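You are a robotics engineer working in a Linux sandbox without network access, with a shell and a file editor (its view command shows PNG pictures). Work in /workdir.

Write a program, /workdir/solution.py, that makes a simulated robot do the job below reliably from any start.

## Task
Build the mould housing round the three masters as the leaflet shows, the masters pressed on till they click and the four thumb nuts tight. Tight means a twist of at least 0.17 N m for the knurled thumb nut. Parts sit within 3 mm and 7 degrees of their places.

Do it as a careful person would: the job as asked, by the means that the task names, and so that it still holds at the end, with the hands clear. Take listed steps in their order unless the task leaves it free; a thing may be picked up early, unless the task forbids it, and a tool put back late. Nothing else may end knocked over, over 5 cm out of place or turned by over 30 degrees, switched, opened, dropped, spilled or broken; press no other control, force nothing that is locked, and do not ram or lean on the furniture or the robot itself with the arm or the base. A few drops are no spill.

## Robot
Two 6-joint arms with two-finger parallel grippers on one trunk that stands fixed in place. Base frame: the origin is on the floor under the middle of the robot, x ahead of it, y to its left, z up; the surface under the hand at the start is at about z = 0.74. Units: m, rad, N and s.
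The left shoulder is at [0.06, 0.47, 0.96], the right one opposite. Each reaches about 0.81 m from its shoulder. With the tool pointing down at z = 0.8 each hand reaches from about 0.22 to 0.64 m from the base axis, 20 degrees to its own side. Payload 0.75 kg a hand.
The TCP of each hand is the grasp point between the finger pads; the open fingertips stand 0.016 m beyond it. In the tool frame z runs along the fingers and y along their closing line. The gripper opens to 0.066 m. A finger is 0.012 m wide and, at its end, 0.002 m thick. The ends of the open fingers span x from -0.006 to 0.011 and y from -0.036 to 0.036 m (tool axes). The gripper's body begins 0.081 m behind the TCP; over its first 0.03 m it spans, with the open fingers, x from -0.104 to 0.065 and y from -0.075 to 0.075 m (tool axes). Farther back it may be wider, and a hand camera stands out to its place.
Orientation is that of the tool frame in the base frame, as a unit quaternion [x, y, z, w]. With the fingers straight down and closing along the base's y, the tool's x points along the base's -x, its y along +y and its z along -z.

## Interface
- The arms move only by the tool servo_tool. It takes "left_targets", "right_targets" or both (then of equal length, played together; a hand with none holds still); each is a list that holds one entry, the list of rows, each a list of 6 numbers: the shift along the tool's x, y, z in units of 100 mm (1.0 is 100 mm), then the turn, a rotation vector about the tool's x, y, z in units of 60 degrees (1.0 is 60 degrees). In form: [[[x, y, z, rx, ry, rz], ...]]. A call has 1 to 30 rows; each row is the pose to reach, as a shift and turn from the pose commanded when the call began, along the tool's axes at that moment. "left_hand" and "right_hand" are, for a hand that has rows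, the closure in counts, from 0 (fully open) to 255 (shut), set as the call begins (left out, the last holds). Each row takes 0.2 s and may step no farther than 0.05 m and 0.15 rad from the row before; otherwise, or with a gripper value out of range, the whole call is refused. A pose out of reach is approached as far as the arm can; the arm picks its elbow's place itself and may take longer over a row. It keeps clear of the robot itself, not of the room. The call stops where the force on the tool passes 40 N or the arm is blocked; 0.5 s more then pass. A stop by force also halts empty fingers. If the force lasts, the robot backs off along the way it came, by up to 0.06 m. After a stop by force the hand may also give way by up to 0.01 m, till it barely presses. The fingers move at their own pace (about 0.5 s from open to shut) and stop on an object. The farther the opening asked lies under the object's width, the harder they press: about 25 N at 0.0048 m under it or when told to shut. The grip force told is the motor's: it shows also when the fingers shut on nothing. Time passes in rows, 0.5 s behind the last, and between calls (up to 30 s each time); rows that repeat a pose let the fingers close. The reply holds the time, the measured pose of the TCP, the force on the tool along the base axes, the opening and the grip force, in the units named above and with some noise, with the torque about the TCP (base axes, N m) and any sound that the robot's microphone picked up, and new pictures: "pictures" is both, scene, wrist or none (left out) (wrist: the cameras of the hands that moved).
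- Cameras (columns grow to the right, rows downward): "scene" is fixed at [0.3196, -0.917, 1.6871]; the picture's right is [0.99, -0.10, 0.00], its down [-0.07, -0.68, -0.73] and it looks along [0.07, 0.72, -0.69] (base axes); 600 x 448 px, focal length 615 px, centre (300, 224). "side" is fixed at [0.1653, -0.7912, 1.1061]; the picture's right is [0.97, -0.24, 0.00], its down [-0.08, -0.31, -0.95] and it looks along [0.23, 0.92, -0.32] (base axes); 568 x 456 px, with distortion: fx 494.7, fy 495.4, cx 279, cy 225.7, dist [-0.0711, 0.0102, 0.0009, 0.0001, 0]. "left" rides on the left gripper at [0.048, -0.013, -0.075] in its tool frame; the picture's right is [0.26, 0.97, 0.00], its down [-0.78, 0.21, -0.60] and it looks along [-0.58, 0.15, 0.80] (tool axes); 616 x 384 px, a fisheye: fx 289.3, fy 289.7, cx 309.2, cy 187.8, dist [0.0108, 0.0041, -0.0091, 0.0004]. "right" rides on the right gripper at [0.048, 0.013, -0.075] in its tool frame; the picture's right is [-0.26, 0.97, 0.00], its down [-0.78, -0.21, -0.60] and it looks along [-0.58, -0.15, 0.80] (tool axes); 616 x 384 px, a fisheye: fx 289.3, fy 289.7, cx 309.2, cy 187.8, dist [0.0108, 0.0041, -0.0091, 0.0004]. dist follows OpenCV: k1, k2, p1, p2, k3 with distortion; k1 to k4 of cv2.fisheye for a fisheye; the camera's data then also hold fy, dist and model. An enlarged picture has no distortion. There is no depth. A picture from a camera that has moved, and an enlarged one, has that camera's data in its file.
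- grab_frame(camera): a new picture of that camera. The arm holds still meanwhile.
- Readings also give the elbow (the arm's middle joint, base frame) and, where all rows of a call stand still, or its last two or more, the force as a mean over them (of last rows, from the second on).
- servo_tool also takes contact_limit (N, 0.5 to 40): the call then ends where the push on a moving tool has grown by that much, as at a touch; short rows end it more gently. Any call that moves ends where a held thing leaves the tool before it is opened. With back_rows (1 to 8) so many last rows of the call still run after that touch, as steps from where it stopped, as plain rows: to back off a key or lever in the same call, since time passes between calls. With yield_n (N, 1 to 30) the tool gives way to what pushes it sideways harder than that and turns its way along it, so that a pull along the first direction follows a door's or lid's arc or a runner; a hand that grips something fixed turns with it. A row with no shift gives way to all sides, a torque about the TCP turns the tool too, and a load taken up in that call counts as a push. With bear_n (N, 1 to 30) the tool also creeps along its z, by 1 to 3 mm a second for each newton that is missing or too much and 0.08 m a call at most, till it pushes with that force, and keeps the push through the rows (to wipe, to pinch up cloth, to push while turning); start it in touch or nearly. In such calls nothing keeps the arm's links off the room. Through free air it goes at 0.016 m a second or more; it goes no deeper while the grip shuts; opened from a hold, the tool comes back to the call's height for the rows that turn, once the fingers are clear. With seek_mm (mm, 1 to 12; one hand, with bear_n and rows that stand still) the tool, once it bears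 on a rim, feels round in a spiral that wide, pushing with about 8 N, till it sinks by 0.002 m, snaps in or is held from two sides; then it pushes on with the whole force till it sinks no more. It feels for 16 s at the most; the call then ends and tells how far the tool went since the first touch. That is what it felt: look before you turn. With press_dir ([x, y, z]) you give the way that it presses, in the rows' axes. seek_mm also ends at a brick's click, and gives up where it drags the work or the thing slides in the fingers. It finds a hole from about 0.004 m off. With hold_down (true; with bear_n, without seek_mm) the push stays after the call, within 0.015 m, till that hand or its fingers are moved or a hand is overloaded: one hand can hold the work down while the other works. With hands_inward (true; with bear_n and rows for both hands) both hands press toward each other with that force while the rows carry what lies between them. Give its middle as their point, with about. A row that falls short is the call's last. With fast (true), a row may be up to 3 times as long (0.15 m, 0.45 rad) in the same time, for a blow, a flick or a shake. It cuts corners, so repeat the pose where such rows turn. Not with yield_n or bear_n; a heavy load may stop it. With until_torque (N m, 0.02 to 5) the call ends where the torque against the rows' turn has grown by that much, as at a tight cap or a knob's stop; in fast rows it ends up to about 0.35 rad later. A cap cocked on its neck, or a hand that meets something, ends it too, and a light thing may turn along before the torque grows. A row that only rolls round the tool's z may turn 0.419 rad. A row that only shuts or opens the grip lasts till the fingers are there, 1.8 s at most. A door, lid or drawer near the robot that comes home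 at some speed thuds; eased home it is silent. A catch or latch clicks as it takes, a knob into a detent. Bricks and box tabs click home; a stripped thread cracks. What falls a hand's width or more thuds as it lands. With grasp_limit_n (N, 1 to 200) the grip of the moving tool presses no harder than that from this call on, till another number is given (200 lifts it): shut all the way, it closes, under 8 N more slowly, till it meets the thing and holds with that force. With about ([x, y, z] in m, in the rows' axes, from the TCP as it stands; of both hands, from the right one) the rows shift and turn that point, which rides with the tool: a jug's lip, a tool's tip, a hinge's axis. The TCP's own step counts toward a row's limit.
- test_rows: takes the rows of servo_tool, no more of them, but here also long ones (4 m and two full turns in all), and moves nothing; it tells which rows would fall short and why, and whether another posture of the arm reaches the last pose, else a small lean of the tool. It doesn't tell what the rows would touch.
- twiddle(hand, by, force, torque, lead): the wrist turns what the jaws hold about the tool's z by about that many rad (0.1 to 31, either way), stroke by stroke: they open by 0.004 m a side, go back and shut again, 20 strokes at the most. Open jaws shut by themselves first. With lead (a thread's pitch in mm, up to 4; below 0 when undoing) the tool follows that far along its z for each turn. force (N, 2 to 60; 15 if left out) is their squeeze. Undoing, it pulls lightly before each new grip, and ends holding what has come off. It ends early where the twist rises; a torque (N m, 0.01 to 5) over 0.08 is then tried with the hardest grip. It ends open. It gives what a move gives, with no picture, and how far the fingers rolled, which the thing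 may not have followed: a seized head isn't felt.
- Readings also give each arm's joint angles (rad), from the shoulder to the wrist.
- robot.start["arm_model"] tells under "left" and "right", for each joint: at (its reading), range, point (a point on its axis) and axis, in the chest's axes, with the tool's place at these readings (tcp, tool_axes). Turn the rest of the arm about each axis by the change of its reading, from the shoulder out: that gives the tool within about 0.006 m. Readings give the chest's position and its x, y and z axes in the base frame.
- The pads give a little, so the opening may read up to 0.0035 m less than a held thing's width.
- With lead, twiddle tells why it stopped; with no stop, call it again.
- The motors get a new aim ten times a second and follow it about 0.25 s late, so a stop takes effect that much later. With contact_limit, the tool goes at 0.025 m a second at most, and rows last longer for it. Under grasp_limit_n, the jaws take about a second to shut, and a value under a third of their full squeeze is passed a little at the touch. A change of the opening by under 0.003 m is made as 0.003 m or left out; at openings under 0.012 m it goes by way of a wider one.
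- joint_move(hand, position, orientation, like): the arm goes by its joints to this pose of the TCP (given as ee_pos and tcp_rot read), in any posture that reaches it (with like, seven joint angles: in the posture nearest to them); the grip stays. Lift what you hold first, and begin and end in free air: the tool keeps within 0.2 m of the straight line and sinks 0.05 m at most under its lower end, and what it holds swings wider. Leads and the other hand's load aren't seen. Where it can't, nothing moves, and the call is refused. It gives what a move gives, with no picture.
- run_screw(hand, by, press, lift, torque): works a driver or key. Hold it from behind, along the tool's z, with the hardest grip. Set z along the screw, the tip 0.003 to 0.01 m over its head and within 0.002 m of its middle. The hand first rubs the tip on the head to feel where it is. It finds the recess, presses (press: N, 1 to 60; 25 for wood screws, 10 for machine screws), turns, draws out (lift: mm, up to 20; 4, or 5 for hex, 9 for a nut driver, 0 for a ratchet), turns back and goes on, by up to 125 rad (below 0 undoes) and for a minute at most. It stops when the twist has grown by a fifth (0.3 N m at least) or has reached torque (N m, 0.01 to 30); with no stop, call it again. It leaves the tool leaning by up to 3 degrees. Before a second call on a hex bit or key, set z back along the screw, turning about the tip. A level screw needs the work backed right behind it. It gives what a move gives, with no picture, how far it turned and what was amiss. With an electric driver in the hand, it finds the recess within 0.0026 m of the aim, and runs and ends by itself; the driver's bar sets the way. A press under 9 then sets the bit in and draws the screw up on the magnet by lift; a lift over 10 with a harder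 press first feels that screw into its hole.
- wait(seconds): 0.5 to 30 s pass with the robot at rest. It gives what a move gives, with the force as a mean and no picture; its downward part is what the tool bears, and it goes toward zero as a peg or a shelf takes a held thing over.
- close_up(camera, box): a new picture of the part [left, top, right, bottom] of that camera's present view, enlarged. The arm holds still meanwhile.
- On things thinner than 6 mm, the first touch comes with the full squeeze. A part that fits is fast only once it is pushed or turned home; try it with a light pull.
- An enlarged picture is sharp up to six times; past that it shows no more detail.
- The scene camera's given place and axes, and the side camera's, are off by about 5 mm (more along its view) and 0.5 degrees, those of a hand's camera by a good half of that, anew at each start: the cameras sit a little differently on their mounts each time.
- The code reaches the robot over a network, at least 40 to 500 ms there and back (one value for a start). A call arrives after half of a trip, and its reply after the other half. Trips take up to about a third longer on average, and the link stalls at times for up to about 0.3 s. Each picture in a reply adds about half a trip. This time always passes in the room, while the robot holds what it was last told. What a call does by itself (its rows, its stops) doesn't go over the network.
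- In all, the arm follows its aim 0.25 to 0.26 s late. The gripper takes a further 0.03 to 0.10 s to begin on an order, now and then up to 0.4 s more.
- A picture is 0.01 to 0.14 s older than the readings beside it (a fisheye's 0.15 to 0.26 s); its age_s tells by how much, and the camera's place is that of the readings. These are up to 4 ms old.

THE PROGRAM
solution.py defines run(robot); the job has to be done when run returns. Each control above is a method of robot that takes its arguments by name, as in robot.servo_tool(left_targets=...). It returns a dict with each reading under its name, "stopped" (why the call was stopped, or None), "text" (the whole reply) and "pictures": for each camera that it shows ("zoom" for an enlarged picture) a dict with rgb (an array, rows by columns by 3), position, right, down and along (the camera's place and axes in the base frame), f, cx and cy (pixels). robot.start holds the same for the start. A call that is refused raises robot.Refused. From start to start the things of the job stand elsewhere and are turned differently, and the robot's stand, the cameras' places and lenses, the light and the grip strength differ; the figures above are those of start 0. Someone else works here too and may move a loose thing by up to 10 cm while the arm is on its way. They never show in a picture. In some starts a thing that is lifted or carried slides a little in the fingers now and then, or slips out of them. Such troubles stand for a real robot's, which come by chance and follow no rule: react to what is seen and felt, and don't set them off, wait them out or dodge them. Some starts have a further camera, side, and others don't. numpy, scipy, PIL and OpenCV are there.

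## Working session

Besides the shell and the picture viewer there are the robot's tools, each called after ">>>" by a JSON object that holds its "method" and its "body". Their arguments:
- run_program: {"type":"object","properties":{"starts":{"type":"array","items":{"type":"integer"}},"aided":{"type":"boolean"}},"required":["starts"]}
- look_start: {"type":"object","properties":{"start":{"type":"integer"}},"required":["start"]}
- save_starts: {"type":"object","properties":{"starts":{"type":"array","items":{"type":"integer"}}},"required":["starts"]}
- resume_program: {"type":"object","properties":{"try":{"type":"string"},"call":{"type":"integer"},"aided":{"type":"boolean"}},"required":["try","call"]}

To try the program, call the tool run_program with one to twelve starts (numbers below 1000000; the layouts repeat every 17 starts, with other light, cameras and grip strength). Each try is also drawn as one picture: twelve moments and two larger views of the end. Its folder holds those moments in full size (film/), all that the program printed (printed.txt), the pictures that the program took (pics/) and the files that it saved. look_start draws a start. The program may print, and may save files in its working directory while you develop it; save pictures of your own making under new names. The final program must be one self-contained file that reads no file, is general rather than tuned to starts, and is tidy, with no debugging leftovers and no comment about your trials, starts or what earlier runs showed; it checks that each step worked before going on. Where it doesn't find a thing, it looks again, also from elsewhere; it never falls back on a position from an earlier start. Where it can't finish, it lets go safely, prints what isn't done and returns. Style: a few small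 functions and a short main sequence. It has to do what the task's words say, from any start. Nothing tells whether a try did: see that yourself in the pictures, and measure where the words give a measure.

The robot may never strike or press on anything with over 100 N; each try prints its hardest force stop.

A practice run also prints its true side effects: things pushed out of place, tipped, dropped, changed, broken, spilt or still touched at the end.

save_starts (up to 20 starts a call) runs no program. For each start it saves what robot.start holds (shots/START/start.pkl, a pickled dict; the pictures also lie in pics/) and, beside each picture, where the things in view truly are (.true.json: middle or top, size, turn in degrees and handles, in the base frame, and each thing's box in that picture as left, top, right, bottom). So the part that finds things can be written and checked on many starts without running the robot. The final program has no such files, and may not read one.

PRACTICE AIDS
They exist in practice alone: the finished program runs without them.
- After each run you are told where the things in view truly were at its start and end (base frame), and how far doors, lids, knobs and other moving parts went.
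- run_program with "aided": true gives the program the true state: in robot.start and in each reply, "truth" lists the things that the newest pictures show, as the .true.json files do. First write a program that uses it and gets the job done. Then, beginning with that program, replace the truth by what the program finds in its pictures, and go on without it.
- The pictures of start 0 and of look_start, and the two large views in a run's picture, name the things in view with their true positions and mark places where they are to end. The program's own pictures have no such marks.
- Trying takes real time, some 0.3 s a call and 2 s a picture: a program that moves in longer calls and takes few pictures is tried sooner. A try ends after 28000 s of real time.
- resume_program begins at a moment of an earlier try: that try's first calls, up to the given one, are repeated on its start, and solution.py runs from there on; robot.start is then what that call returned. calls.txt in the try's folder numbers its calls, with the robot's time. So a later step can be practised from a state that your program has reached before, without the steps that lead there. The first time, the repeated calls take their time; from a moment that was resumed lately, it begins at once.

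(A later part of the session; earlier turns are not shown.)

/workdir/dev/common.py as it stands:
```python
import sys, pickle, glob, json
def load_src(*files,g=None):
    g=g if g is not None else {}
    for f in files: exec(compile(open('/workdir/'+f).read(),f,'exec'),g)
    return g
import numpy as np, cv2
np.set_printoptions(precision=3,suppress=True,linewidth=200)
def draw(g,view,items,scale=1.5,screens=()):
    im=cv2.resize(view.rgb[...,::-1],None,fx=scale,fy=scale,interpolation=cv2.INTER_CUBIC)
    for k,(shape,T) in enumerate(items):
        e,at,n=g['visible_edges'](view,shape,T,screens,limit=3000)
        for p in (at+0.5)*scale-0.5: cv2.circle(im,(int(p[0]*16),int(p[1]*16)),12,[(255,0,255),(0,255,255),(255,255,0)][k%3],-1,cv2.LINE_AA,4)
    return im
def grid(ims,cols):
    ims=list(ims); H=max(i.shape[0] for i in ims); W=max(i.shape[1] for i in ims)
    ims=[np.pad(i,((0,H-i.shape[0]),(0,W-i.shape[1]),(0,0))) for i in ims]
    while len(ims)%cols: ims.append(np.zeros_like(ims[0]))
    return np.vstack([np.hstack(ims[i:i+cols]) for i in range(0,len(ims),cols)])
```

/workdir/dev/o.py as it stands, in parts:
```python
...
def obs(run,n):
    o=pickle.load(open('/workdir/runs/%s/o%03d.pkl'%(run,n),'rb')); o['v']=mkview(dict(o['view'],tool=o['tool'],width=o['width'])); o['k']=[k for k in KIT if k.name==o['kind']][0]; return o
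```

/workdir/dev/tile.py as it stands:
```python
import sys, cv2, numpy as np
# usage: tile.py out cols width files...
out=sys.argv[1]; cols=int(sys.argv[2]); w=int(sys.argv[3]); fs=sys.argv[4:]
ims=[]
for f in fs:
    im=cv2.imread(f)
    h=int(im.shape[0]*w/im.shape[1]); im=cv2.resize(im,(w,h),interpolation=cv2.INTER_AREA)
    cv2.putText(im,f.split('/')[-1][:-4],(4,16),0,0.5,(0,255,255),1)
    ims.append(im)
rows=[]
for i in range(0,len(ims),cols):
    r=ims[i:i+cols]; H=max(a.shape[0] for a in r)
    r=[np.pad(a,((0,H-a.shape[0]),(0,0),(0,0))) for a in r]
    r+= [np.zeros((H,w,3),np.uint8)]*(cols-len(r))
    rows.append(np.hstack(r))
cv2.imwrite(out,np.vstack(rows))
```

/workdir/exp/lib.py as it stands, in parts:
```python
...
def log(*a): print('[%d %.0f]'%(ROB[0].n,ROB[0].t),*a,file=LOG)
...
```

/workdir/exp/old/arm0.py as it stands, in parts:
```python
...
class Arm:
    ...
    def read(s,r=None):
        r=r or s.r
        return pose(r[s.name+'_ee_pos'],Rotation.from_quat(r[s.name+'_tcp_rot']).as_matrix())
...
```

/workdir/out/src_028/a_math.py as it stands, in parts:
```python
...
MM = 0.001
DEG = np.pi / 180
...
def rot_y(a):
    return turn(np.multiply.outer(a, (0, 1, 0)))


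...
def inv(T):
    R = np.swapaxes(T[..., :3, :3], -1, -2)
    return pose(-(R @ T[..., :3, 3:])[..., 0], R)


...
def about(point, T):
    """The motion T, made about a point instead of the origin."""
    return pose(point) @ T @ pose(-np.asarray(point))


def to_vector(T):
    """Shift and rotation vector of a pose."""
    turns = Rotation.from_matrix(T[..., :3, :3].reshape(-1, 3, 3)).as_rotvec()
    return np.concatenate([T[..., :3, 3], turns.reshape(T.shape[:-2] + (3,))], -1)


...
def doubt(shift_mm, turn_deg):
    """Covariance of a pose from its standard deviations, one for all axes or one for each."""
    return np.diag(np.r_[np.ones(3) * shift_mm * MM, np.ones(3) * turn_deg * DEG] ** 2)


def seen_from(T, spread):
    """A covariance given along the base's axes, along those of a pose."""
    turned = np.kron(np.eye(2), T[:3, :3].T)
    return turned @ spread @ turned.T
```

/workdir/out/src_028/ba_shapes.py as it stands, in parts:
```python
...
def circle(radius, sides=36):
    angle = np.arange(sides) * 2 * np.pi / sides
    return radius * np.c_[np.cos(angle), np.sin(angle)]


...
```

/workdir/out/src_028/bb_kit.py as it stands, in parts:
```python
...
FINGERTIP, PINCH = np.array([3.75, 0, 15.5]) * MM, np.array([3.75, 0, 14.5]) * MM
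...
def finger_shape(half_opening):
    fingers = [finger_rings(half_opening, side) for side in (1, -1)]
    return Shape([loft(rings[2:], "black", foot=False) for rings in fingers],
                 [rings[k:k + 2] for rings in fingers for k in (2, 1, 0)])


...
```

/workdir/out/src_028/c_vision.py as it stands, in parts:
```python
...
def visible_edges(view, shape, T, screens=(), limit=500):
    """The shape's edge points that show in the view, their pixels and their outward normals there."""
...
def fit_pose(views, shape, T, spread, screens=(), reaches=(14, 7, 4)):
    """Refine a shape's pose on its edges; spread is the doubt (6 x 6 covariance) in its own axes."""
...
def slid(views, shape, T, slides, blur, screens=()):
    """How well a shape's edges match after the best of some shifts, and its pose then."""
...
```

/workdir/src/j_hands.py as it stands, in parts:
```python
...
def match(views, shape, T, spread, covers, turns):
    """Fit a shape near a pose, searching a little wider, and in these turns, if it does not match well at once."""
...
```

View /workdir/out/t.jpg

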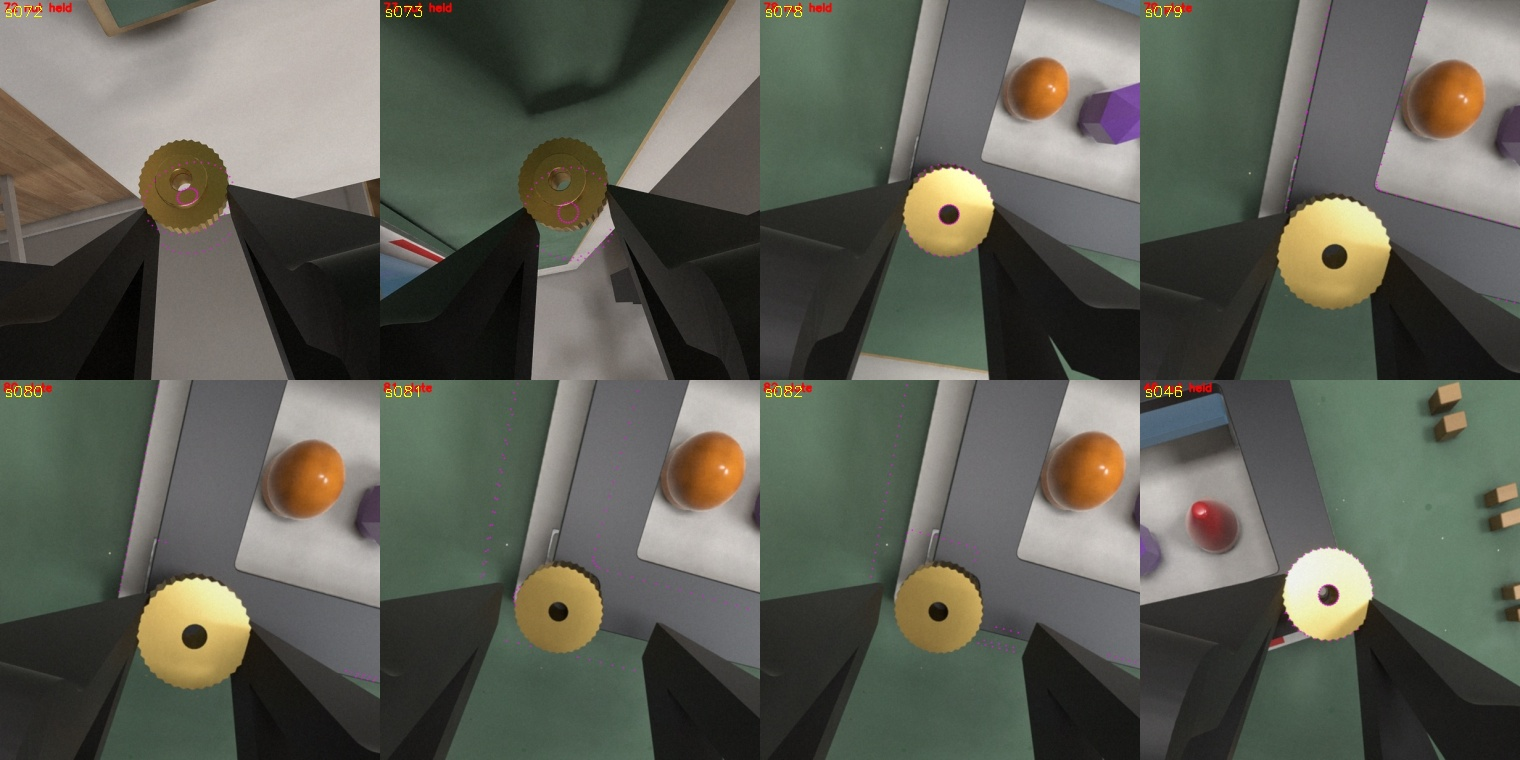

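```bash
cd /workdir; stat -c '%y %n' runs/029_start22 runs/029_start22/pics runs/029_start22/calls.txt; cat > dev/rate.py <<'E'
import sys,re,os
run=sys.argv[1]; step=int(sys.argv[2]) if len(sys.argv)>2 else 1
rows=[]
for l in open(f'runs/{run}/log.txt'):
    m=re.match(r'\[(\d+) (\d+)\]\s+(\d+) (\w+)',l)
    if m and os.path.exists(f'runs/{run}/s%03d.jpg'%int(m[3])): rows.append((int(m[1]),int(m[2]),os.path.getmtime(f'runs/{run}/s%03d.jpg'%int(m[3])),m[4]))
rows=rows[::step]
for a,b in zip(rows,rows[1:]):
    if b[1]-a[1]>8: print(b[0],b[3],'calls',b[0]-a[0],'sim',b[1]-a[1],'real %.0f'%(b[2]-a[2]),'ratio %.1f'%((b[2]-a[2])/(b[1]-a[1])))
E
python3 dev/rate.py 029_start22; echo; python3 dev/rate.py 028_start22 6
```

```text
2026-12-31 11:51:29.140430505 +0000 runs/029_start22
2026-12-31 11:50:41.683021510 +0000 runs/029_start22/pics
1970-01-01 00:00:00.000000000 +0000 runs/029_start22/calls.txt
916 nut calls 12 sim 12 real 24 ratio 2.0
941 byframe calls 22 sim 20 real 58 ratio 2.9
948 byframe calls 6 sim 12 real 21 ratio 1.7
967 nut calls 13 sim 35 real 191 ratio 5.5
980 nut calls 13 sim 35 real 177 ratio 5.1
993 nut calls 13 sim 34 real 187 ratio 5.5
1006 nut calls 13 sim 35 real 181 ratio 5.2
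1027 nut calls 21 sim 42 real 205 ratio 4.9
1038 nut calls 11 sim 20 real 114 ratio 5.7
1052 nut calls 7 sim 9 real 47 ratio 5.3
1067 nut calls 8 sim 9 real 55 ratio 6.1
1073 nut calls 6 sim 16 real 17 ratio 1.1
1085 nut calls 12 sim 11 real 14 ratio 1.2
1119 byframe calls 31 sim 28 real 57 ratio 2.0
1125 byframe calls 5 sim 11 real 20 ratio 1.9
1134 nut calls 8 sim 11 real 57 ratio 5.2
1145 nut calls 11 sim 39 real 213 ratio 5.5
1154 nut calls 9 sim 38 real 198 ratio 5.2
1163 nut calls 9 sim 38 real 229 ratio 6.0
1192 nut calls 29 sim 55 real 351 ratio 6.4
1206 nut calls 10 sim 11 real 78 ratio 7.1
1220 nut calls 7 sim 9 real 68 ratio 7.5
1228 nut calls 8 sim 9 real 57 ratio 6.4
1233 nut calls 5 sim 12 real 16 ratio 1.3
1253 nut calls 20 sim 18 real 45 ratio 2.5
1277 nut calls 20 sim 18 real 62 ratio 3.4
1307 nut calls 29 sim 26 real 90 ratio 3.5
1330 byframe calls 22 sim 20 real 57 ratio 2.9
1339 byframe calls 8 sim 23 real 29 ratio 1.2
1346 nut calls 6 sim 9 real 45 ratio 5.0
1357 nut calls 11 sim 40 real 199 ratio 5.0
1375 nut calls 18 sim 46 real 227 ratio 4.9
1384 nut calls 9 sim 37 real 219 ratio 5.9
1413 nut calls 29 sim 56 real 329 ratio 5.9
1431 nut calls 18 sim 35 real 236 ratio 6.8
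1443 nut calls 12 sim 12 real 88 ratio 7.3
1450 nut calls 7 sim 9 real 59 ratio 6.6
1465 nut calls 8 sim 9 real 61 ratio 6.7
1472 nut calls 7 sim 17 real 26 ratio 1.5
1483 nut calls 11 sim 10 real 12 ratio 1.2
1493 nut calls 10 sim 17 real 22 ratio 1.3
1527 byframe calls 34 sim 65 real 52 ratio 0.8
1530 nut calls 3 sim 11 real 11 ratio 1.0
1544 nut calls 14 sim 14 real 22 ratio 1.6
1575 byframe calls 28 sim 25 real 54 ratio 2.2

176 crystal calls 78 sim 87 real 143 ratio 1.6
222 crystal calls 46 sim 50 real 69 ratio 1.4
293 cone calls 71 sim 69 real 103 ratio 1.5
361 post calls 68 sim 78 real 123 ratio 1.6
420 plate calls 59 sim 63 real 90 ratio 1.4
514 post calls 94 sim 93 real 113 ratio 1.2
568 long calls 54 sim 60 real 80 ratio 1.3
635 long calls 67 sim 62 real 118 ratio 1.9
690 short calls 55 sim 62 real 110 ratio 1.8
743 short calls 53 sim 71 real 101 ratio 1.4
849 short calls 106 sim 101 real 216 ratio 2.1
904 nut calls 55 sim 66 real 77 ratio 1.2
951 nut calls 47 sim 54 real 134 ratio 2.5
1007 nut calls 56 sim 113 real 377 ratio 3.3
1073 nut calls 66 sim 135 real 481 ratio 3.6
1121 nut calls 48 sim 63 real 130 ratio 2.1
1212 nut calls 91 sim 214 real 494 ratio 2.3
1260 plate calls 48 sim 53 real 119 ratio 2.2
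1331 plate calls 71 sim 61 real 217 ratio 3.6
1441 nut calls 110 sim 233 real 659 ratio 2.8
1567 nut calls 126 sim 244 real 329 ratio 1.3
```

```bash
cd /workdir
python3 dev/tile.py out/t.jpg 4 380 runs/029_start22/s0{04,05,09,10,26,27,58,59}.jpg; cat src/c_vision.py
```

```text
# ---------------------------------------------------------------- pictures

class View:
    """A picture and its camera; T takes the camera's axes (right, down, along) to the base frame."""

    def __init__(self, picture):
        self.rgb = picture["rgb"]
        axes = np.c_[picture["right"], picture["down"], picture["along"]]
        self.T = pose(picture["position"], Rotation.from_matrix(axes).as_matrix())
        self.focal = np.array([picture["f"], picture.get("fy", picture["f"])])
        self.centre = np.array([picture["cx"], picture["cy"]]) - 0.5
        self.fisheye = picture.get("model") == "fisheye"
        self.dist = picture.get("dist", np.zeros(4))
        self.size = np.array(self.rgb.shape[1::-1])
        self.screens, self.slopes = [], {}

    def bend(self, a):
        k = self.dist
        if self.fisheye:
            return a * (1 + a ** 2 * (k[0] + a ** 2 * (k[1] + a ** 2 * (k[2] + a ** 2 * k[3]))))
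        return a * (1 + a ** 2 * (k[0] + a ** 2 * k[1]))

    def project(self, points):
        """Pixels of points given in the camera's axes."""
        off = np.maximum(np.hypot(points[..., 0], points[..., 1]), 1e-9)
        if self.fisheye:
            a = np.minimum(np.arctan2(off, points[..., 2]), 1.4)
        else:
            a = np.minimum(off / np.maximum(points[..., 2], 1e-6), 1.7)
        return points[..., :2] * (self.bend(a) / off)[..., None] * self.focal + self.centre

    def pixels(self, points):
        return self.project(apply(inv(self.T), points))

    def rays(self, pixels):
        """Directions in the base frame in which these pixels look."""
        flat = (np.asarray(pixels, float) - self.centre) / self.focal
        bent = np.maximum(np.linalg.norm(flat, axis=-1, keepdims=True), 1e-9)
        a = bent
        for _ in range(5):
            a = a + bent - self.bend(a)
        a = a if self.fisheye else np.arctan(a)
        return np.concatenate([flat / bent * np.sin(a), np.cos(a)], -1) @ self.T[:3, :3].T

    def ground(self, pixels, height):
        """Where the pixels' rays meet a level plane."""
        rays = self.rays(pixels)
        return self.T[:3, 3] + rays * (height - self.T[2, 3]) / np.minimum(rays[..., 2:], -1e-3)

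    def inside(self, pixels, margin=3):
        return ((pixels > margin) & (pixels < self.size - 1 - margin)).all(-1)

    def sample(self, pixels, image=None):
        image = self.rgb if image is None else image
        grid = np.asarray(pixels, np.float32).reshape(len(pixels), -1, 2)
        colours = cv2.remap(image, grid, None, cv2.INTER_LINEAR, borderMode=cv2.BORDER_REPLICATE)
        return colours.reshape(pixels.shape[:-1] + image.shape[2:]).astype(np.float32)

    def shows(self, grid, screens=()):
        """Where a fine grid of points is not hidden."""
        coarse = grid[1::3, 1::3]
        seen = self.clear(coarse.reshape(-1, 3), screens, 3 * MM).reshape(coarse.shape[:2]).astype(np.uint8)
        return cv2.resize(seen, grid.shape[1::-1], interpolation=cv2.INTER_NEAREST) > 0

    def slope(self, tone, blur):
        """The gradient of a tone's level, or of the brightness."""
        if (tone, blur) not in self.slopes:
            blurred = cv2.GaussianBlur(self.rgb.astype(np.float32), (0, 0), 0.7 * blur)
            level = tone_level(blurred, TONES[tone]) if tone else blurred.mean(2)
            self.slopes[tone, blur] = np.dstack(np.gradient(level)[::-1]) * blur
        return self.slopes[tone, blur]

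    def clear(self, points, screens=(), grow=1.0 * MM):
        """Which points of the base frame are in the picture and not behind one of the screens."""
        seen = self.inside(self.pixels(points))
        for shape, T in list(screens) + self.screens:
            back = inv(T)
            seen[seen] = ~shape.hides(apply(back, self.T[:3, 3]), apply(back, points[seen]), grow)
        return seen


def tone_level(colours, tone):
    """How much of a tone the colours have, on about the scale of the grey levels."""
    r, g, b = np.moveaxis(colours, -1, 0)
    light = 40 + (r + g + b) / 3
    if tone == "white":
        return np.minimum(np.minimum(r, g), b)
    if tone == "black":
        return -1.5 * np.maximum(np.maximum(r, g), b)
    excess = {"red": r - np.maximum(g, b), "orange": r - b, "purple": (r + b) / 2 - g,
              "brass": (r + g) / 2 - b, "blue": b - r}[tone]
    return 120 * excess / light


def visible_edges(view, shape, T, screens=(), limit=500):
    """The shape's edge points that show in the view, their pixels and their outward normals there."""
    edges, eye = shape.edges, apply(inv(T), view.T[:3, 3])
    sight = unit(eye - edges["at"])
    a, b = (sight * edges["face"]).sum(1), (sight * edges["other"]).sum(1)
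    outline = (a > 0) != (b > 0)
    shows = np.choose(edges["kind"], [outline, (a > 0) | (b > 0), a > 0.1])
    shows &= np.abs((sight * edges["along"]).sum(1)) < 0.97
    edges, outline = edges[shows], outline[shows]
    shows = view.clear(apply(T, edges["at"]), screens)
    shows[shows] = ~shape.hides(eye, edges["at"][shows], -0.15 * MM)
    keep = np.flatnonzero(shows)[::int(shows.sum() // limit) + 1]
    edges = edges[keep]
    edges["tone"][~outline[keep] & (edges["kind"] == CREASE) & (edges["tone"] != 1)] = 0
    local = inv(view.T) @ T
    at = view.project(apply(local, edges["at"]))
    normal = unit(view.project(apply(local, edges["at"] + 0.1 * MM * edges["along"])) - at) @ [[0, -1], [1, 0]]
    outward = np.where((edges["kind"] == MARK)[:, None] | (edges["tone"] == 1)[:, None],
                       edges["other"], edges["face"] + edges["other"])
    outward = view.project(apply(local, edges["at"] + 0.1 * MM * outward)) - at
    return edges, at, normal * np.where((outward * normal).sum(1) < 0, -1, 1)[:, None]


def edge_strength(view, edges, at, normal, reach):
    """Contrast across each edge point, for every pixel from -reach to reach along its normal."""
    steps = np.arange(-reach - 1, reach + 2)
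    line = at[:, None] + steps[:, None] * normal[:, None]
    side = normal[:, None, ::-1] * [1, -1]
    colours = sum(view.sample(line + k * side) for k in (-1.5, 0, 1.5)) / 3
    strength = np.linalg.norm(colours[:, 2:] - colours[:, :-2], axis=2) / np.sqrt(3)
    for tone in set(edges["tone"]) - {0}:
        mine = edges["tone"] == tone
        level = tone_level(colours[mine], TONES[tone])
        strength[mine] = np.maximum(level[:, :-2] - level[:, 2:], 0)
    return strength * view.inside(line[:, 1:-1], 1)


def edge_peaks(strength, count=4):
    """Offsets and weights of the strongest steps in each row."""
    left, mid, right = strength[:, :-2], strength[:, 1:-1], strength[:, 2:]
    height = np.where((mid > left) & (mid >= right) & (mid > 4), mid, 0)
    offset = np.arange(mid.shape[1]) - mid.shape[1] // 2 + 0.5 * (right - left) / np.maximum(2 * mid - left - right, 1e-3)
    best = np.argsort(-height, 1)[:, :count]
    height = np.take_along_axis(height, best, 1)
    return np.take_along_axis(offset, best, 1), height ** 2 / (height ** 2 + 15 ** 2)


def edge_rates(view, T, points, normal):
    """How far the edge points move along their normals for each small motion of the pose."""
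    local = inv(view.T) @ T
    at = view.project(apply(local, points))
    moves = [np.broadcast_to(axis, points.shape) for axis in np.eye(3)] + [np.cross(axis, points) for axis in np.eye(3)]
    moved = view.project(apply(local, points + 1e-5 * np.array(moves)))
    return ((moved - at) * normal).sum(2).T / 1e-5


class Fit:
    """A pose found in pictures: support is the share of the edge points that were seen where expected."""

    def __init__(self, T, support=0.0, count=0, information=None):
        self.T, self.support, self.count, self.information = T, support, count, information


def fit_pose(views, shape, T, spread, screens=(), reaches=(14, 7, 4)):
    """Refine a shape's pose on its edges; spread is the doubt (6 x 6 covariance) in its own axes."""
    prior, expected = np.linalg.inv(spread), T
    for reach in reaches:
        rates, offsets, weights, tones = [], [], [], []
        for view in views:
            edges, at, normal = visible_edges(view, shape, T, screens)
            if len(edges):
                offset, weight = edge_peaks(edge_strength(view, edges, at, normal, reach))
                rates.append(edge_rates(view, T, edges["at"], normal))
                offsets.append(offset)
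                weights.append(weight)
                tones.append(edges["tone"])
        if sum(map(len, rates)) < 12:
            return Fit(expected, information=prior)
        rates, offsets, weights, tones = map(np.concatenate, (rates, offsets, weights, tones))
        drift, step = to_vector(inv(expected) @ T), np.zeros(6)
        for width in np.geomspace(reach / 2.5, max(reach / 8, 0.6), 7):
            miss = offsets - (rates @ step)[:, None]
            share = weights * np.exp(-0.5 * (miss / width) ** 2)
            share /= share.sum(1, keepdims=True) + 0.1
            trust = share.sum(1) / (2.5 * width) ** 2
            information = rates.T @ (rates * trust[:, None])
            pull = rates.T @ (share * offsets).sum(1) / (2.5 * width) ** 2
            step = np.linalg.solve(information + prior, pull - prior @ drift)
        T = T @ from_vector(step)
    leeway = np.maximum(0.3 * MM * np.linalg.norm(rates[:, :3], axis=1), 1)[:, None]
    found = (weights * np.exp(-0.5 * ((offsets - (rates @ step)[:, None]) / leeway) ** 2)).max(1)
    support = np.average(found, weights=np.where((tones == 0) & (leeway[:, 0] > 1), 0.3, 1))
    return Fit(T, support, len(rates), information)


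def slid(views, shape, T, slides, blur, screens=()):
    """How well a shape's edges match after the best of some shifts, and its pose then."""
    score, count = np.zeros(len(slides)), 20
    for view in views:
        edges, at, normal = visible_edges(view, shape, T, screens, 150)
        offsets = view.pixels(T[:3, 3] + slides) - view.pixels(T[:3, 3])
        count += len(edges)
        for tone in set(edges["tone"]):
            mine = edges["tone"] == tone
            pixels = at[mine] + offsets[:, None]
            fall = -(view.sample(pixels, view.slope(tone, blur)) * normal[mine]).sum(2)
            score += (np.clip(fall if tone else 0.6 * abs(fall), 0, 20 if tone else 10) * view.inside(pixels)).sum(1)
    return score.max() / count, pose(slides[score.argmax()]) @ T


def nudged(view, shape, guesses, reach):
    """The guess whose edges match best when it is slid across the picture by up to reach pixels."""
    stride, middle = max(reach // 18, 2), guesses[0][:3, 3]
    rays = view.rays(view.pixels(middle) + np.mgrid[-reach:reach + 1:stride, -reach:reach + 1:stride].reshape(2, -1).T)
    slides = view.T[:3, 3] + rays * np.linalg.norm(middle - view.T[:3, 3]) - middle
    return best_of(slid([view], shape, T, slides, stride) for T in guesses)[1]
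```

View /workdir/out/t.jpg

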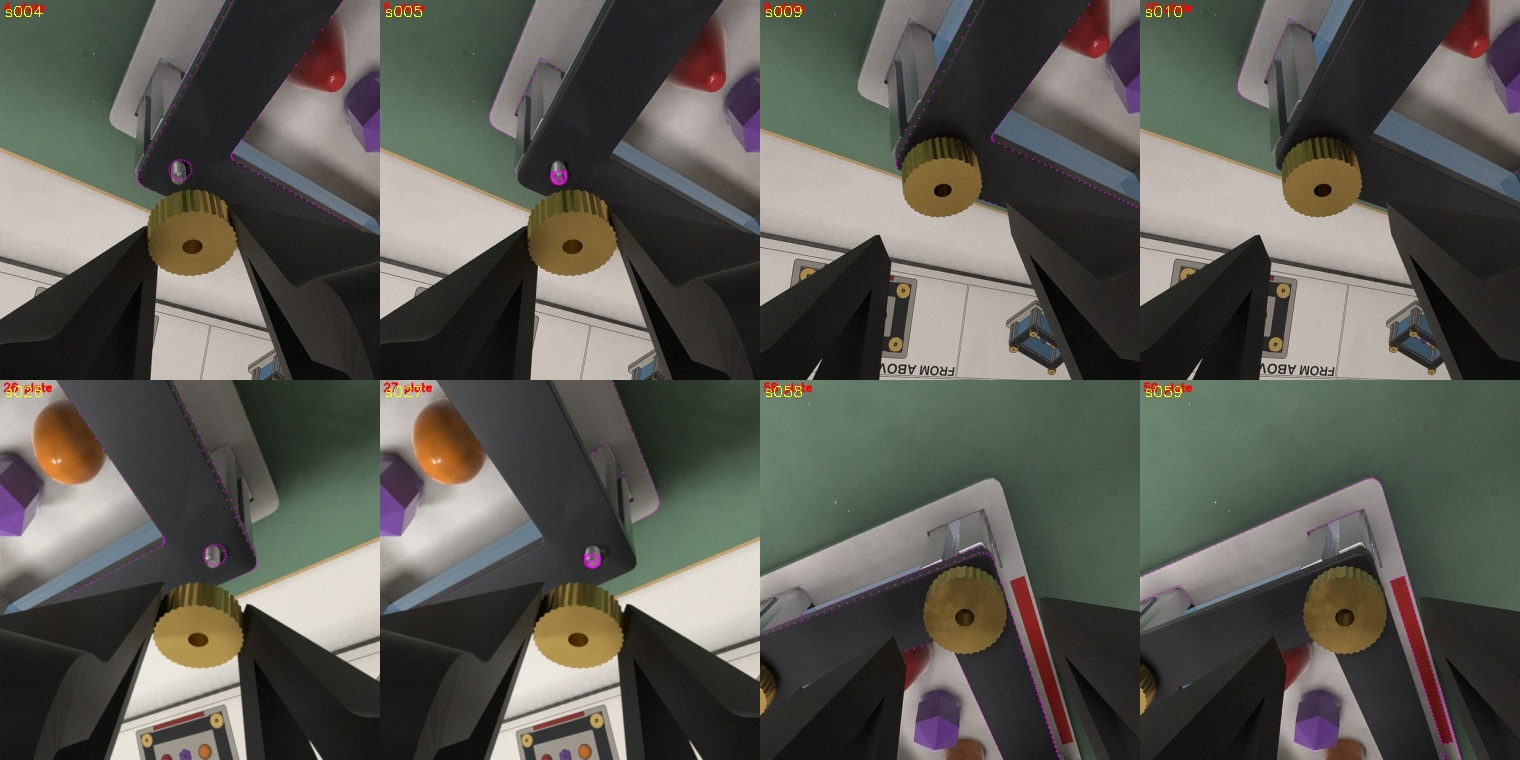

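```bash
cd /workdir; cat dev/sv.py dev/o.py; cat dev/t_hold.py | head -40; cat src/i_find.py
```

```text
import sys; sys.path.insert(0,'/workdir/dev')
from common import *
import glob,os
g=load_src(*sorted(os.path.relpath(f,'/workdir') for f in glob.glob('/workdir/src/[a-p]*.py')))
globals().update({k:v for k,v in g.items() if not k.startswith('__')})
STARTS=[0,1,2,3,4,6,7,8,9,10,15,16]
def mkview(d):
    v=View.__new__(View); v.__dict__.update(d); v.slopes={}; v.screens=[(finger_shape(round(d.get('width',.066)/2/MM)),d['tool'])]; return v
def load(s):
    D=pickle.load(open('/workdir/runs/024_start%d/survey.pkl'%s,'rb')); return [mkview(d) for d in D['views']],D['board'],D['truth'],D
KN={'egg':EGG,'cone':CONE,'crystal':CRYSTAL,'post':POST,'long':LONG_WALL,'short':SHORT_WALL,'frame':FRAME,'nut':NUT}
def truths(T,B):
    fr=[t for t in T if 'frame' in t['name']][0]['centre']; P=np.array([fr[0]-.04,fr[1]-.23,.763]); out=[]
    for t in T:
        k=[v for n,v in KN.items() if n in t['name']]
        if not k: continue
        p=np.array(t['centre'])-P
        if not any(o[0] is k[0] and np.linalg.norm(o[1]-p)<.005 for o in out): out.append((k[0],p,t['yaw'],t['tilt']))
    return out
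exec(open('/workdir/dev/sv.py').read())
def obs(run,n):
    o=pickle.load(open('/workdir/runs/%s/o%03d.pkl'%(run,n),'rb')); o['v']=mkview(dict(o['view'],tool=o['tool'],width=o['width'])); o['k']=[k for k in KIT if k.name==o['kind']][0]; return o
exec(open('/workdir/dev/sv.py').read())
import time
class R: start=pickle.load(open('/workdir/shots/0/start.pkl','rb'))
ARC_STEP=5*DEG
def prodding(arm, relief, points, leans):
    turns = (rot_z(np.arange(24)[:, None] * 15 * DEG) @ rot_y(np.pi + np.array(leans) * DEG)).reshape(-1, 4, 4)
    poses = (pose(points)[:, None] @ turns @ pose(-FINGERTIP)).reshape(-1,4,4)
    askew = abs(np.cross(unit((poses[:, :3, 3] - arm.shoulder) * (1,1,0)), poses[:, :3, 2])[:, 2])
    return poses, strain(arm, relief, shift(z=6*MM) @ poses, 0) + 8 * askew
SK=np.r_[PALM.skin(25*MM),finger_shape(0).skin(20*MM)]; print(len(SK))
def clear_of(tool, points):
    local = apply(np.float32(inv(tool)), np.float32(points))
    return np.minimum(PALM.distance(local), finger_shape(19).distance(local)).min(-1)
def arcs(arm,relief,seated):
    for grasp, _, _ in grasps(0, [(0, 0, 0.5)], (0, 15, 25,35, 42, 48, 54)):
        lean = round(np.arccos(-grasp[2, 2].clip(-1,1)) / DEG)
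        arc = seated@rot_z(-np.arange(144) * ARC_STEP) @ grasp @ shift(0 if lean else 3 * MM)
        q=arm.joints(arc)
        fine = (arm.slack(arc) > 0.04)&(q[:,2]>0.5)
        fine &= relief.room(shift(z=-1.5 * MM) @ arc, hand_points(19)) == 3
        fine[1:] &= abs(np.diff(q, axis=0)).max(1) < 0.2
        yield lean,arc[longest_run(fine)][:55]
for P in [(.47,.04),(.52,.14),(.52,.04),(.47,.09),(.57,.09)]:
    b=Bench(R); b.blind=False; b.board=b.plate=shift(*P,.763)
    b.things=[Thing(s.kind,b.plate@s.T) for s in b.slots]
    for t in b.things[12:]:
      out=[]; t0=time.time(); relief=b.relief(t)
      for arm in b.arms:
        h=b.other(arm)
        spots=apply(b.plate,np.array([(0,75,51),(0,-75,51),(45,35,51),(-45,35,51),(45,-35,51),(-45,-35,51)])*MM)
        poses,costs=prodding(h,relief,spots,(0,15,-15,30,-30,45,-45,55,-55))
        ok=np.argsort(costs)[:300]; ok=ok[costs[ok]<9]; opts=[]
        for lean,arc in arcs(arm,relief,shift(*t.T[:2,3],.763+NUT_SEAT)):
            if len(arc)<3: continue
            pts=apply(poses[ok],SK)
            clear=np.array([clear_of(T,pts) for T in arc[::2]]).repeat(2,0)[:len(arc)]>20*MM
            ln=np.array([len(arc[longest_run(c)]) for c in clear.T]); m=np.log(np.maximum(ln-2,1e-3))-lean/60-.08*costs[ok]; k=m.argmax()
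            opts.append((m[k],'%s lean %d arc %d(%d) hold %s lean %.0f c %.1f'%(arm.name,lean,5*(ln[k]-1),5*(len(arc)-1),((apply(poses[ok[k]],FINGERTIP)[:2]-P)*1000).round(),np.degrees(np.arccos(-poses[ok[k]][2,2].clip(-1,1))),costs[ok[k]])))
        out+=sorted(opts)[::-1][:1+(t is b.things[12])]
      print(P,(t.T[:2,3]-P)*1000,'%.1fs'%(time.time()-t0)); [print('      %.2f %s'%o) for o in sorted(out)[::-1] if o[0]>-3]


# ---------------------------------------------------------------- finding the parts

HUES = {"orange": (27, 11, 0.55), "red": (-2, 15, 0.45), "purple": (271, 25, 0.3), "blue": (205, 20, 0.2), "brass": (52, 16, 0.1)}
GRAIN, GOOD_MATCH, FAIR_MATCH, SURE_MATCH = 2 * MM, 0.3, 0.45, 0.53


def likeness(view, grid, grounds):
    """For each tone, where a grid looks like a part of it; grey parts are what differs from the ground round them."""
    bright = (view.rgb.min(2) > 0.8 * view.rgb.max(2)) & (view.rgb[..., 1] > 0.7 * np.percentile(view.rgb[..., 1], 98))
    white = np.median(view.rgb[bright], 0) if bright.sum() > 500 else np.full(3, 200)
    rgb = np.float32((view.sample(view.pixels(grid), cv2.GaussianBlur(view.rgb, (0, 0), 0.7)) + 1) / white)
    hue, saturation, value = cv2.split(cv2.cvtColor(rgb, cv2.COLOR_RGB2HSV))
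    maps = {tone: (abs(wrap(hue - middle, 360)) < width) & (saturation > least) for tone, (middle, width, least) in HUES.items()}
    odd, level = np.zeros_like(hue), np.log(rgb)
    for ground in filter(np.any, grounds):
        plain = np.float32(ground & (np.linalg.norm(level - np.median(level[ground], 0), axis=2) < 0.5))[..., None]
        mean = cv2.blur(level * plain, (51, 51)) / (cv2.blur(plain, (51, 51))[..., None] + 1e-4)
        odd += ground * np.clip(np.linalg.norm(level - mean, axis=2) / 0.4, 0, 1)
    maps["any"] = odd * ((saturation < 0.3) | (abs(hue - 140) < 30)) * ~maps["brass"]
    maps["black"] = (saturation < 0.25) & (value < 0.45)
    maps["brass"] = maps["brass"] + 0.2 * odd
    return {tone: np.float16(image) for tone, image in maps.items()}


def best_views(views, point, count=4):
    """The nearest views in which the fingers leave a point free."""
    points = point + block((-12, 12), (-12, 12), (0,))
    merit = [view.clear(points).mean() ** 2 / np.linalg.norm(point - view.T[:3, 3]) for view in views]
    return [views[k] for k in np.argsort(merit)[::-1][:count] if merit[k] > 0]


class Survey:
    """Wide pictures laid over the ground, in which to look for loose parts."""

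    def __init__(self, bench):
        self.bench, self.views, self.weights, self.maps = bench, [], [], []
        x, y = np.mgrid[TABLE_EDGE + 4:LEAFLET_EDGE + 15:GRAIN / MM, -500:500:GRAIN / MM]
        self.grid = apply(bench.board, np.dstack([x, y, np.full_like(x, -BOARD_DEPTH)]) * MM)
        outside = np.max([BOARD[0] - x, x - BOARD[1], abs(y) - BOARD[2]], 0)
        self.grounds = outside < -6, outside > 6

    def add(self, views):
        known = [(thing.kind.shape, thing.T) for thing in self.bench.things] + [(FITTINGS, self.bench.board)]
        for view in views:
            seen, distance = view.shows(self.grid, known), np.linalg.norm(self.grid - view.T[:3, 3], axis=2)
            self.views.append(view)
            self.weights.append(np.float32(seen * sum(self.grounds) * (0.3 / distance) ** 4))
            self.maps.append(likeness(view, self.grid, [seen & ground for ground in self.grounds]))

    def places(self, kind, count):
        """The places that look most like a kind of part, leaving out what known things account for."""
        size, tried = kind.half[:2].max(), np.zeros(self.grid.shape[:2], bool)
        on_plate = (abs(apply(inv(self.bench.plate), self.grid)[..., :2]) < PLATE.corners.max(0)[:2] + 10 * MM).all(2)
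        for _ in range(count):
            total = sum(weight * maps[kind.tone] for weight, maps in zip(self.weights, self.maps))
            total, weight = (cv2.GaussianBlur(a, (0, 0), 0.6 * size / GRAIN) for a in (total, sum(self.weights)))
            image = total / (weight + 0.2 + 0.2 * cv2.dilate(weight, np.ones((41, 41)))) * np.where(on_plate, 0.25, 1)
            place = self.grid[np.unravel_index(np.where(tried, -1, image).argmax(), image.shape)]
            tried |= np.linalg.norm(self.grid - place, axis=2) < max(size, 25 * MM)
            yield place

    def fit(self, kind, T):
        """Refine a pose; one that is nearly level is made so, and counts a little more."""
        views, covers = best_views(self.views, T[:3, 3]), screens(self.bench, T)
        fit = fit_pose(views, kind.shape, T, doubt(3, 8), covers, (7, 4, 3))
        level = settled(self.bench, kind, fit.T)
        rise, tilt = gap(level, fit.T)
        if rise < 7 * MM and tilt * kind.half.max() < 3.7 * MM:
            fit.T = fit_pose(views, kind.shape, level, seen_from(level, doubt((3, 3, 0.05), (0.05, 0.05, 8))), covers, (4, 3)).T
            fit.support += 0.05
        return fit

    def examine(self, kind, place):
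        """Try a kind of part in every way that it can lie at a place, and give the best fit."""
        views, relief, covers = best_views(self.views, place), self.bench.relief(), screens(self.bench, pose(place))
        slides = np.mgrid[-8:9, -8:9, 0:1].reshape(3, -1).T * max(2 * MM, kind.half.max() / 20)
        tries = [sorted((slid(views, kind.shape, relief.dropped(kind.shape, pose(place) @ T), slides, 2, covers) for T in lies),
                        key=lambda option: -option[0])[:2] for lies in kind.lies]
        tries = sorted(itertools.chain(*tries), key=lambda option: -option[0])[:5]
        tries = [slid(views, kind.shape, relief.dropped(kind.shape, T), slides / 2, 1, covers)[1] for _, T in tries]
        return max((self.fit(kind, T) for T in tries), key=lambda fit: fit.support)

    def accept(self, kind, fit, least=SURE_MATCH):
        if fit.support < least or any(gap(thing.T, fit.T)[0] < 12 * MM for thing in self.bench.things):
            return False
        self.bench.things.append(Thing(kind, fit.T))
        for view, weight in zip(self.views, self.weights):
            weight *= view.shows(self.grid, [(kind.shape, fit.T)])
        return True

    def search(self, kind, hints, again):
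        """Look for the missing parts of a kind; again gives more pictures of a doubtful place."""
        doubtful = []
        for place in itertools.chain(self.places(kind, missing(self.bench, kind) + 5), hints):
            if not missing(self.bench, kind):
                return
            fit = self.examine(kind, place)
            if not self.accept(kind, fit):
                doubtful.append((fit.support - 0.02 * len(doubtful), fit.T[:3, 3]))
        for _, place in sorted(doubtful, key=lambda option: -option[0]):
            if missing(self.bench, kind):
                self.add(again(place))
                self.accept(kind, self.examine(kind, place), FAIR_MATCH)


def missing(bench, kind):
    return KIT[kind] - sum(thing.kind is kind for thing in bench.things)


def settled(bench, kind, T):
    """The level rest, on the plate, the board or the table, that is nearest to a pose."""
    ups = np.array([(T @ like)[:3, :3] @ rest[2, :3] for rest in kind.rests for like in kind.likes])
    T = about(T[:3, 3], swing(ups[ups[:, 2].argmax()], UP)) @ T
    drops = bench.board[2, 3] - np.array([0, BOARD_DEPTH, TABLE_DEPTH]) * MM - apply(T, kind.shape.corners)[:, 2].min()
    return shift(z=min(drops, key=abs)) @ T


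def look_round(bench, point):
    """Wide pictures of a place from several sides."""
    x, y, _ = apply(inv(bench.board), point) / MM
    arm = bench.arms[int(point[1] < 0)]
    park(bench, bench.other(arm))
    return [view for dx, dy in ((-70, 0), (20, 60), (20, -60)) for view in overview(bench, arm, x + dx, y + dy, 0.22)]


def take_stock(bench):
    """Find the plate and every part that is not built in yet, first where it is expected and then anywhere."""
    survey, views = Survey(bench), []
    for arm in sorted(bench.arms, key=lambda arm: -gap(arm.tool, rest_pose(arm))[0]):
        for x, y in [(-130, 70), (-130, 290), (-60, 400), (130, 300), (130, 100), (0, 100)]:
            views += overview(bench, arm, x, y * arm.side)
        park(bench, arm)
    if not bench.blind:
        track_plate(bench, best_views(views, bench.plate[:3, 3]), 12 * MM, rot_z(np.arange(-20, 21, 5) * DEG))
    for slot in bench.slots:
        if slot.thing and not slot.done:
            slot.thing.slot, slot.thing = None, None
    expected = [(t.kind, t.T) for t in bench.things if t.slot is None] or [(kind, bench.board @ T) for kind, T in HOMES]
    bench.things, bench.blind = [t for t in bench.things if t.slot is not None], False
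    survey.add(views)
    gone = [(kind, T) for kind, T in expected if not survey.accept(kind, survey.fit(kind, T), FAIR_MATCH)]
    for kind in KIT:
        survey.search(kind, [T[:3, 3] for other, T in gone if other is kind], functools.partial(look_round, bench))
    debug_stock(bench, survey)
```

```bash
cd /workdir; cat > /tmp/a.py <<'E'
exec(open('/workdir/dev/o.py').read())
np.set_printoptions(precision=1,suppress=True)
def match2(views, shape, T, spread, covers, turns):
    fit = fit_pose(views, shape, T, spread, covers, (24, 14, 7, 4))
    sizes, axes = np.linalg.eigh(spread[:3, :3])
    slides = np.mgrid[0:1, -8:9, -8:9].reshape(3, -1).T * 0.5 * np.sqrt(sizes) @ (T[:3, :3] @ axes).T
    starts = [slid(views, shape, T @ turned, slides, 4, covers) for turned in turns]
    fits = [fit_pose(views, shape, start, spread, covers, (14, 7, 4)) for _,start in starts]
    return [fit]+fits,starts
ims=[]
for n in (72,73):
    o=obs('029_start22',n); v=o['v']; k=o['k']; hold=inv(o['tool'])@o['T0']
    turns = inv(hold) @ about(PINCH, rot_y(np.array([0, -10, 10, -20, 20, -32, 32]) * DEG)) @ hold
    fits,starts=match2([v],k.shape,o['T0'],seen_from(hold, doubt((1.5, 0.4, 1.5), (1, 4, 1))),[(finger_shape(round(o['width']/2/MM)),o['tool'])],turns)
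    print('hold',to_vector(hold)*[1000,1000,1000,57,57,57],o['width'])
    for f in fits: print(n,'%.2f'%f.support,f.count,(inv(o['tool'])@f.T)[:3,3]*1000,(inv(o['tool'])@f.T)[:3,2])
    for T in (o['T0'],max(fits,key=lambda f:f.support).T):
        im=v.rgb[...,::-1].copy(); e,at,nn=visible_edges(v,k.shape,T,[],limit=1500)
        for p in at: cv2.circle(im,(int(p[0]*16),int(p[1]*16)),14,(255,0,255),-1,cv2.LINE_AA,4)
        ims.append(im)
cv2.imwrite('out/t.jpg',np.hstack([cv2.resize(i,(400,400)) for i in ims]))
E
python3 /tmp/a.py; python3 dev/tile.py out/t2.jpg 2 500 runs/029_start22/s071.jpg runs/029_start22/s044.jpg
```

```text
hold [  3.3   0.   15.1   0.  139.   -0. ] 0.0221
72 0.07 59 [ 2.4  0.  14.4] [ 0.6  0.  -0.8]
72 0.67 76 [ 8.3 -0.4 20.2] [ 0.7  0.  -0.8]
72 0.61 72 [ 8.3 -0.3 19.7] [ 0.7  0.  -0.7]
72 0.66 76 [ 8.4 -0.4 20.1] [ 0.6  0.  -0.8]
72 0.45 76 [ 9.  -0.1 18.7] [ 0.9 -0.  -0.5]
72 0.56 61 [ 9.7 -0.  19.5] [ 0.3 -0.  -0.9]
72 0.31 78 [ 8.8 -0.3 17.3] [ 1.  -0.  -0.3]
72 0.55 63 [ 9.9  0.  19.6] [ 0.3  0.  -1. ]
hold [  3.3   0.   15.1  -0.  139.   -0. ] 0.0221
73 0.09 59 [ 2.5 -0.2 14.5] [ 0.6 -0.  -0.8]
73 0.63 76 [ 8.8 -0.4 20.7] [ 0.6  0.  -0.8]
73 0.41 74 [ 9.8 -0.4 16.4] [ 0.7  0.  -0.7]
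73 0.63 78 [ 8.8 -0.4 20.9] [ 0.6 -0.  -0.8]
73 0.42 78 [ 9.6 -0.4 18.5] [ 0.9 -0.  -0.5]
73 0.50 56 [10.4 -0.1 19.7] [ 0.3 -0.  -0.9]
73 0.30 79 [ 9.2 -0.5 17.4] [ 1.  -0.  -0.3]
73 0.52 61 [10.5 -0.1 20. ] [ 0.3  0.  -1. ]
```

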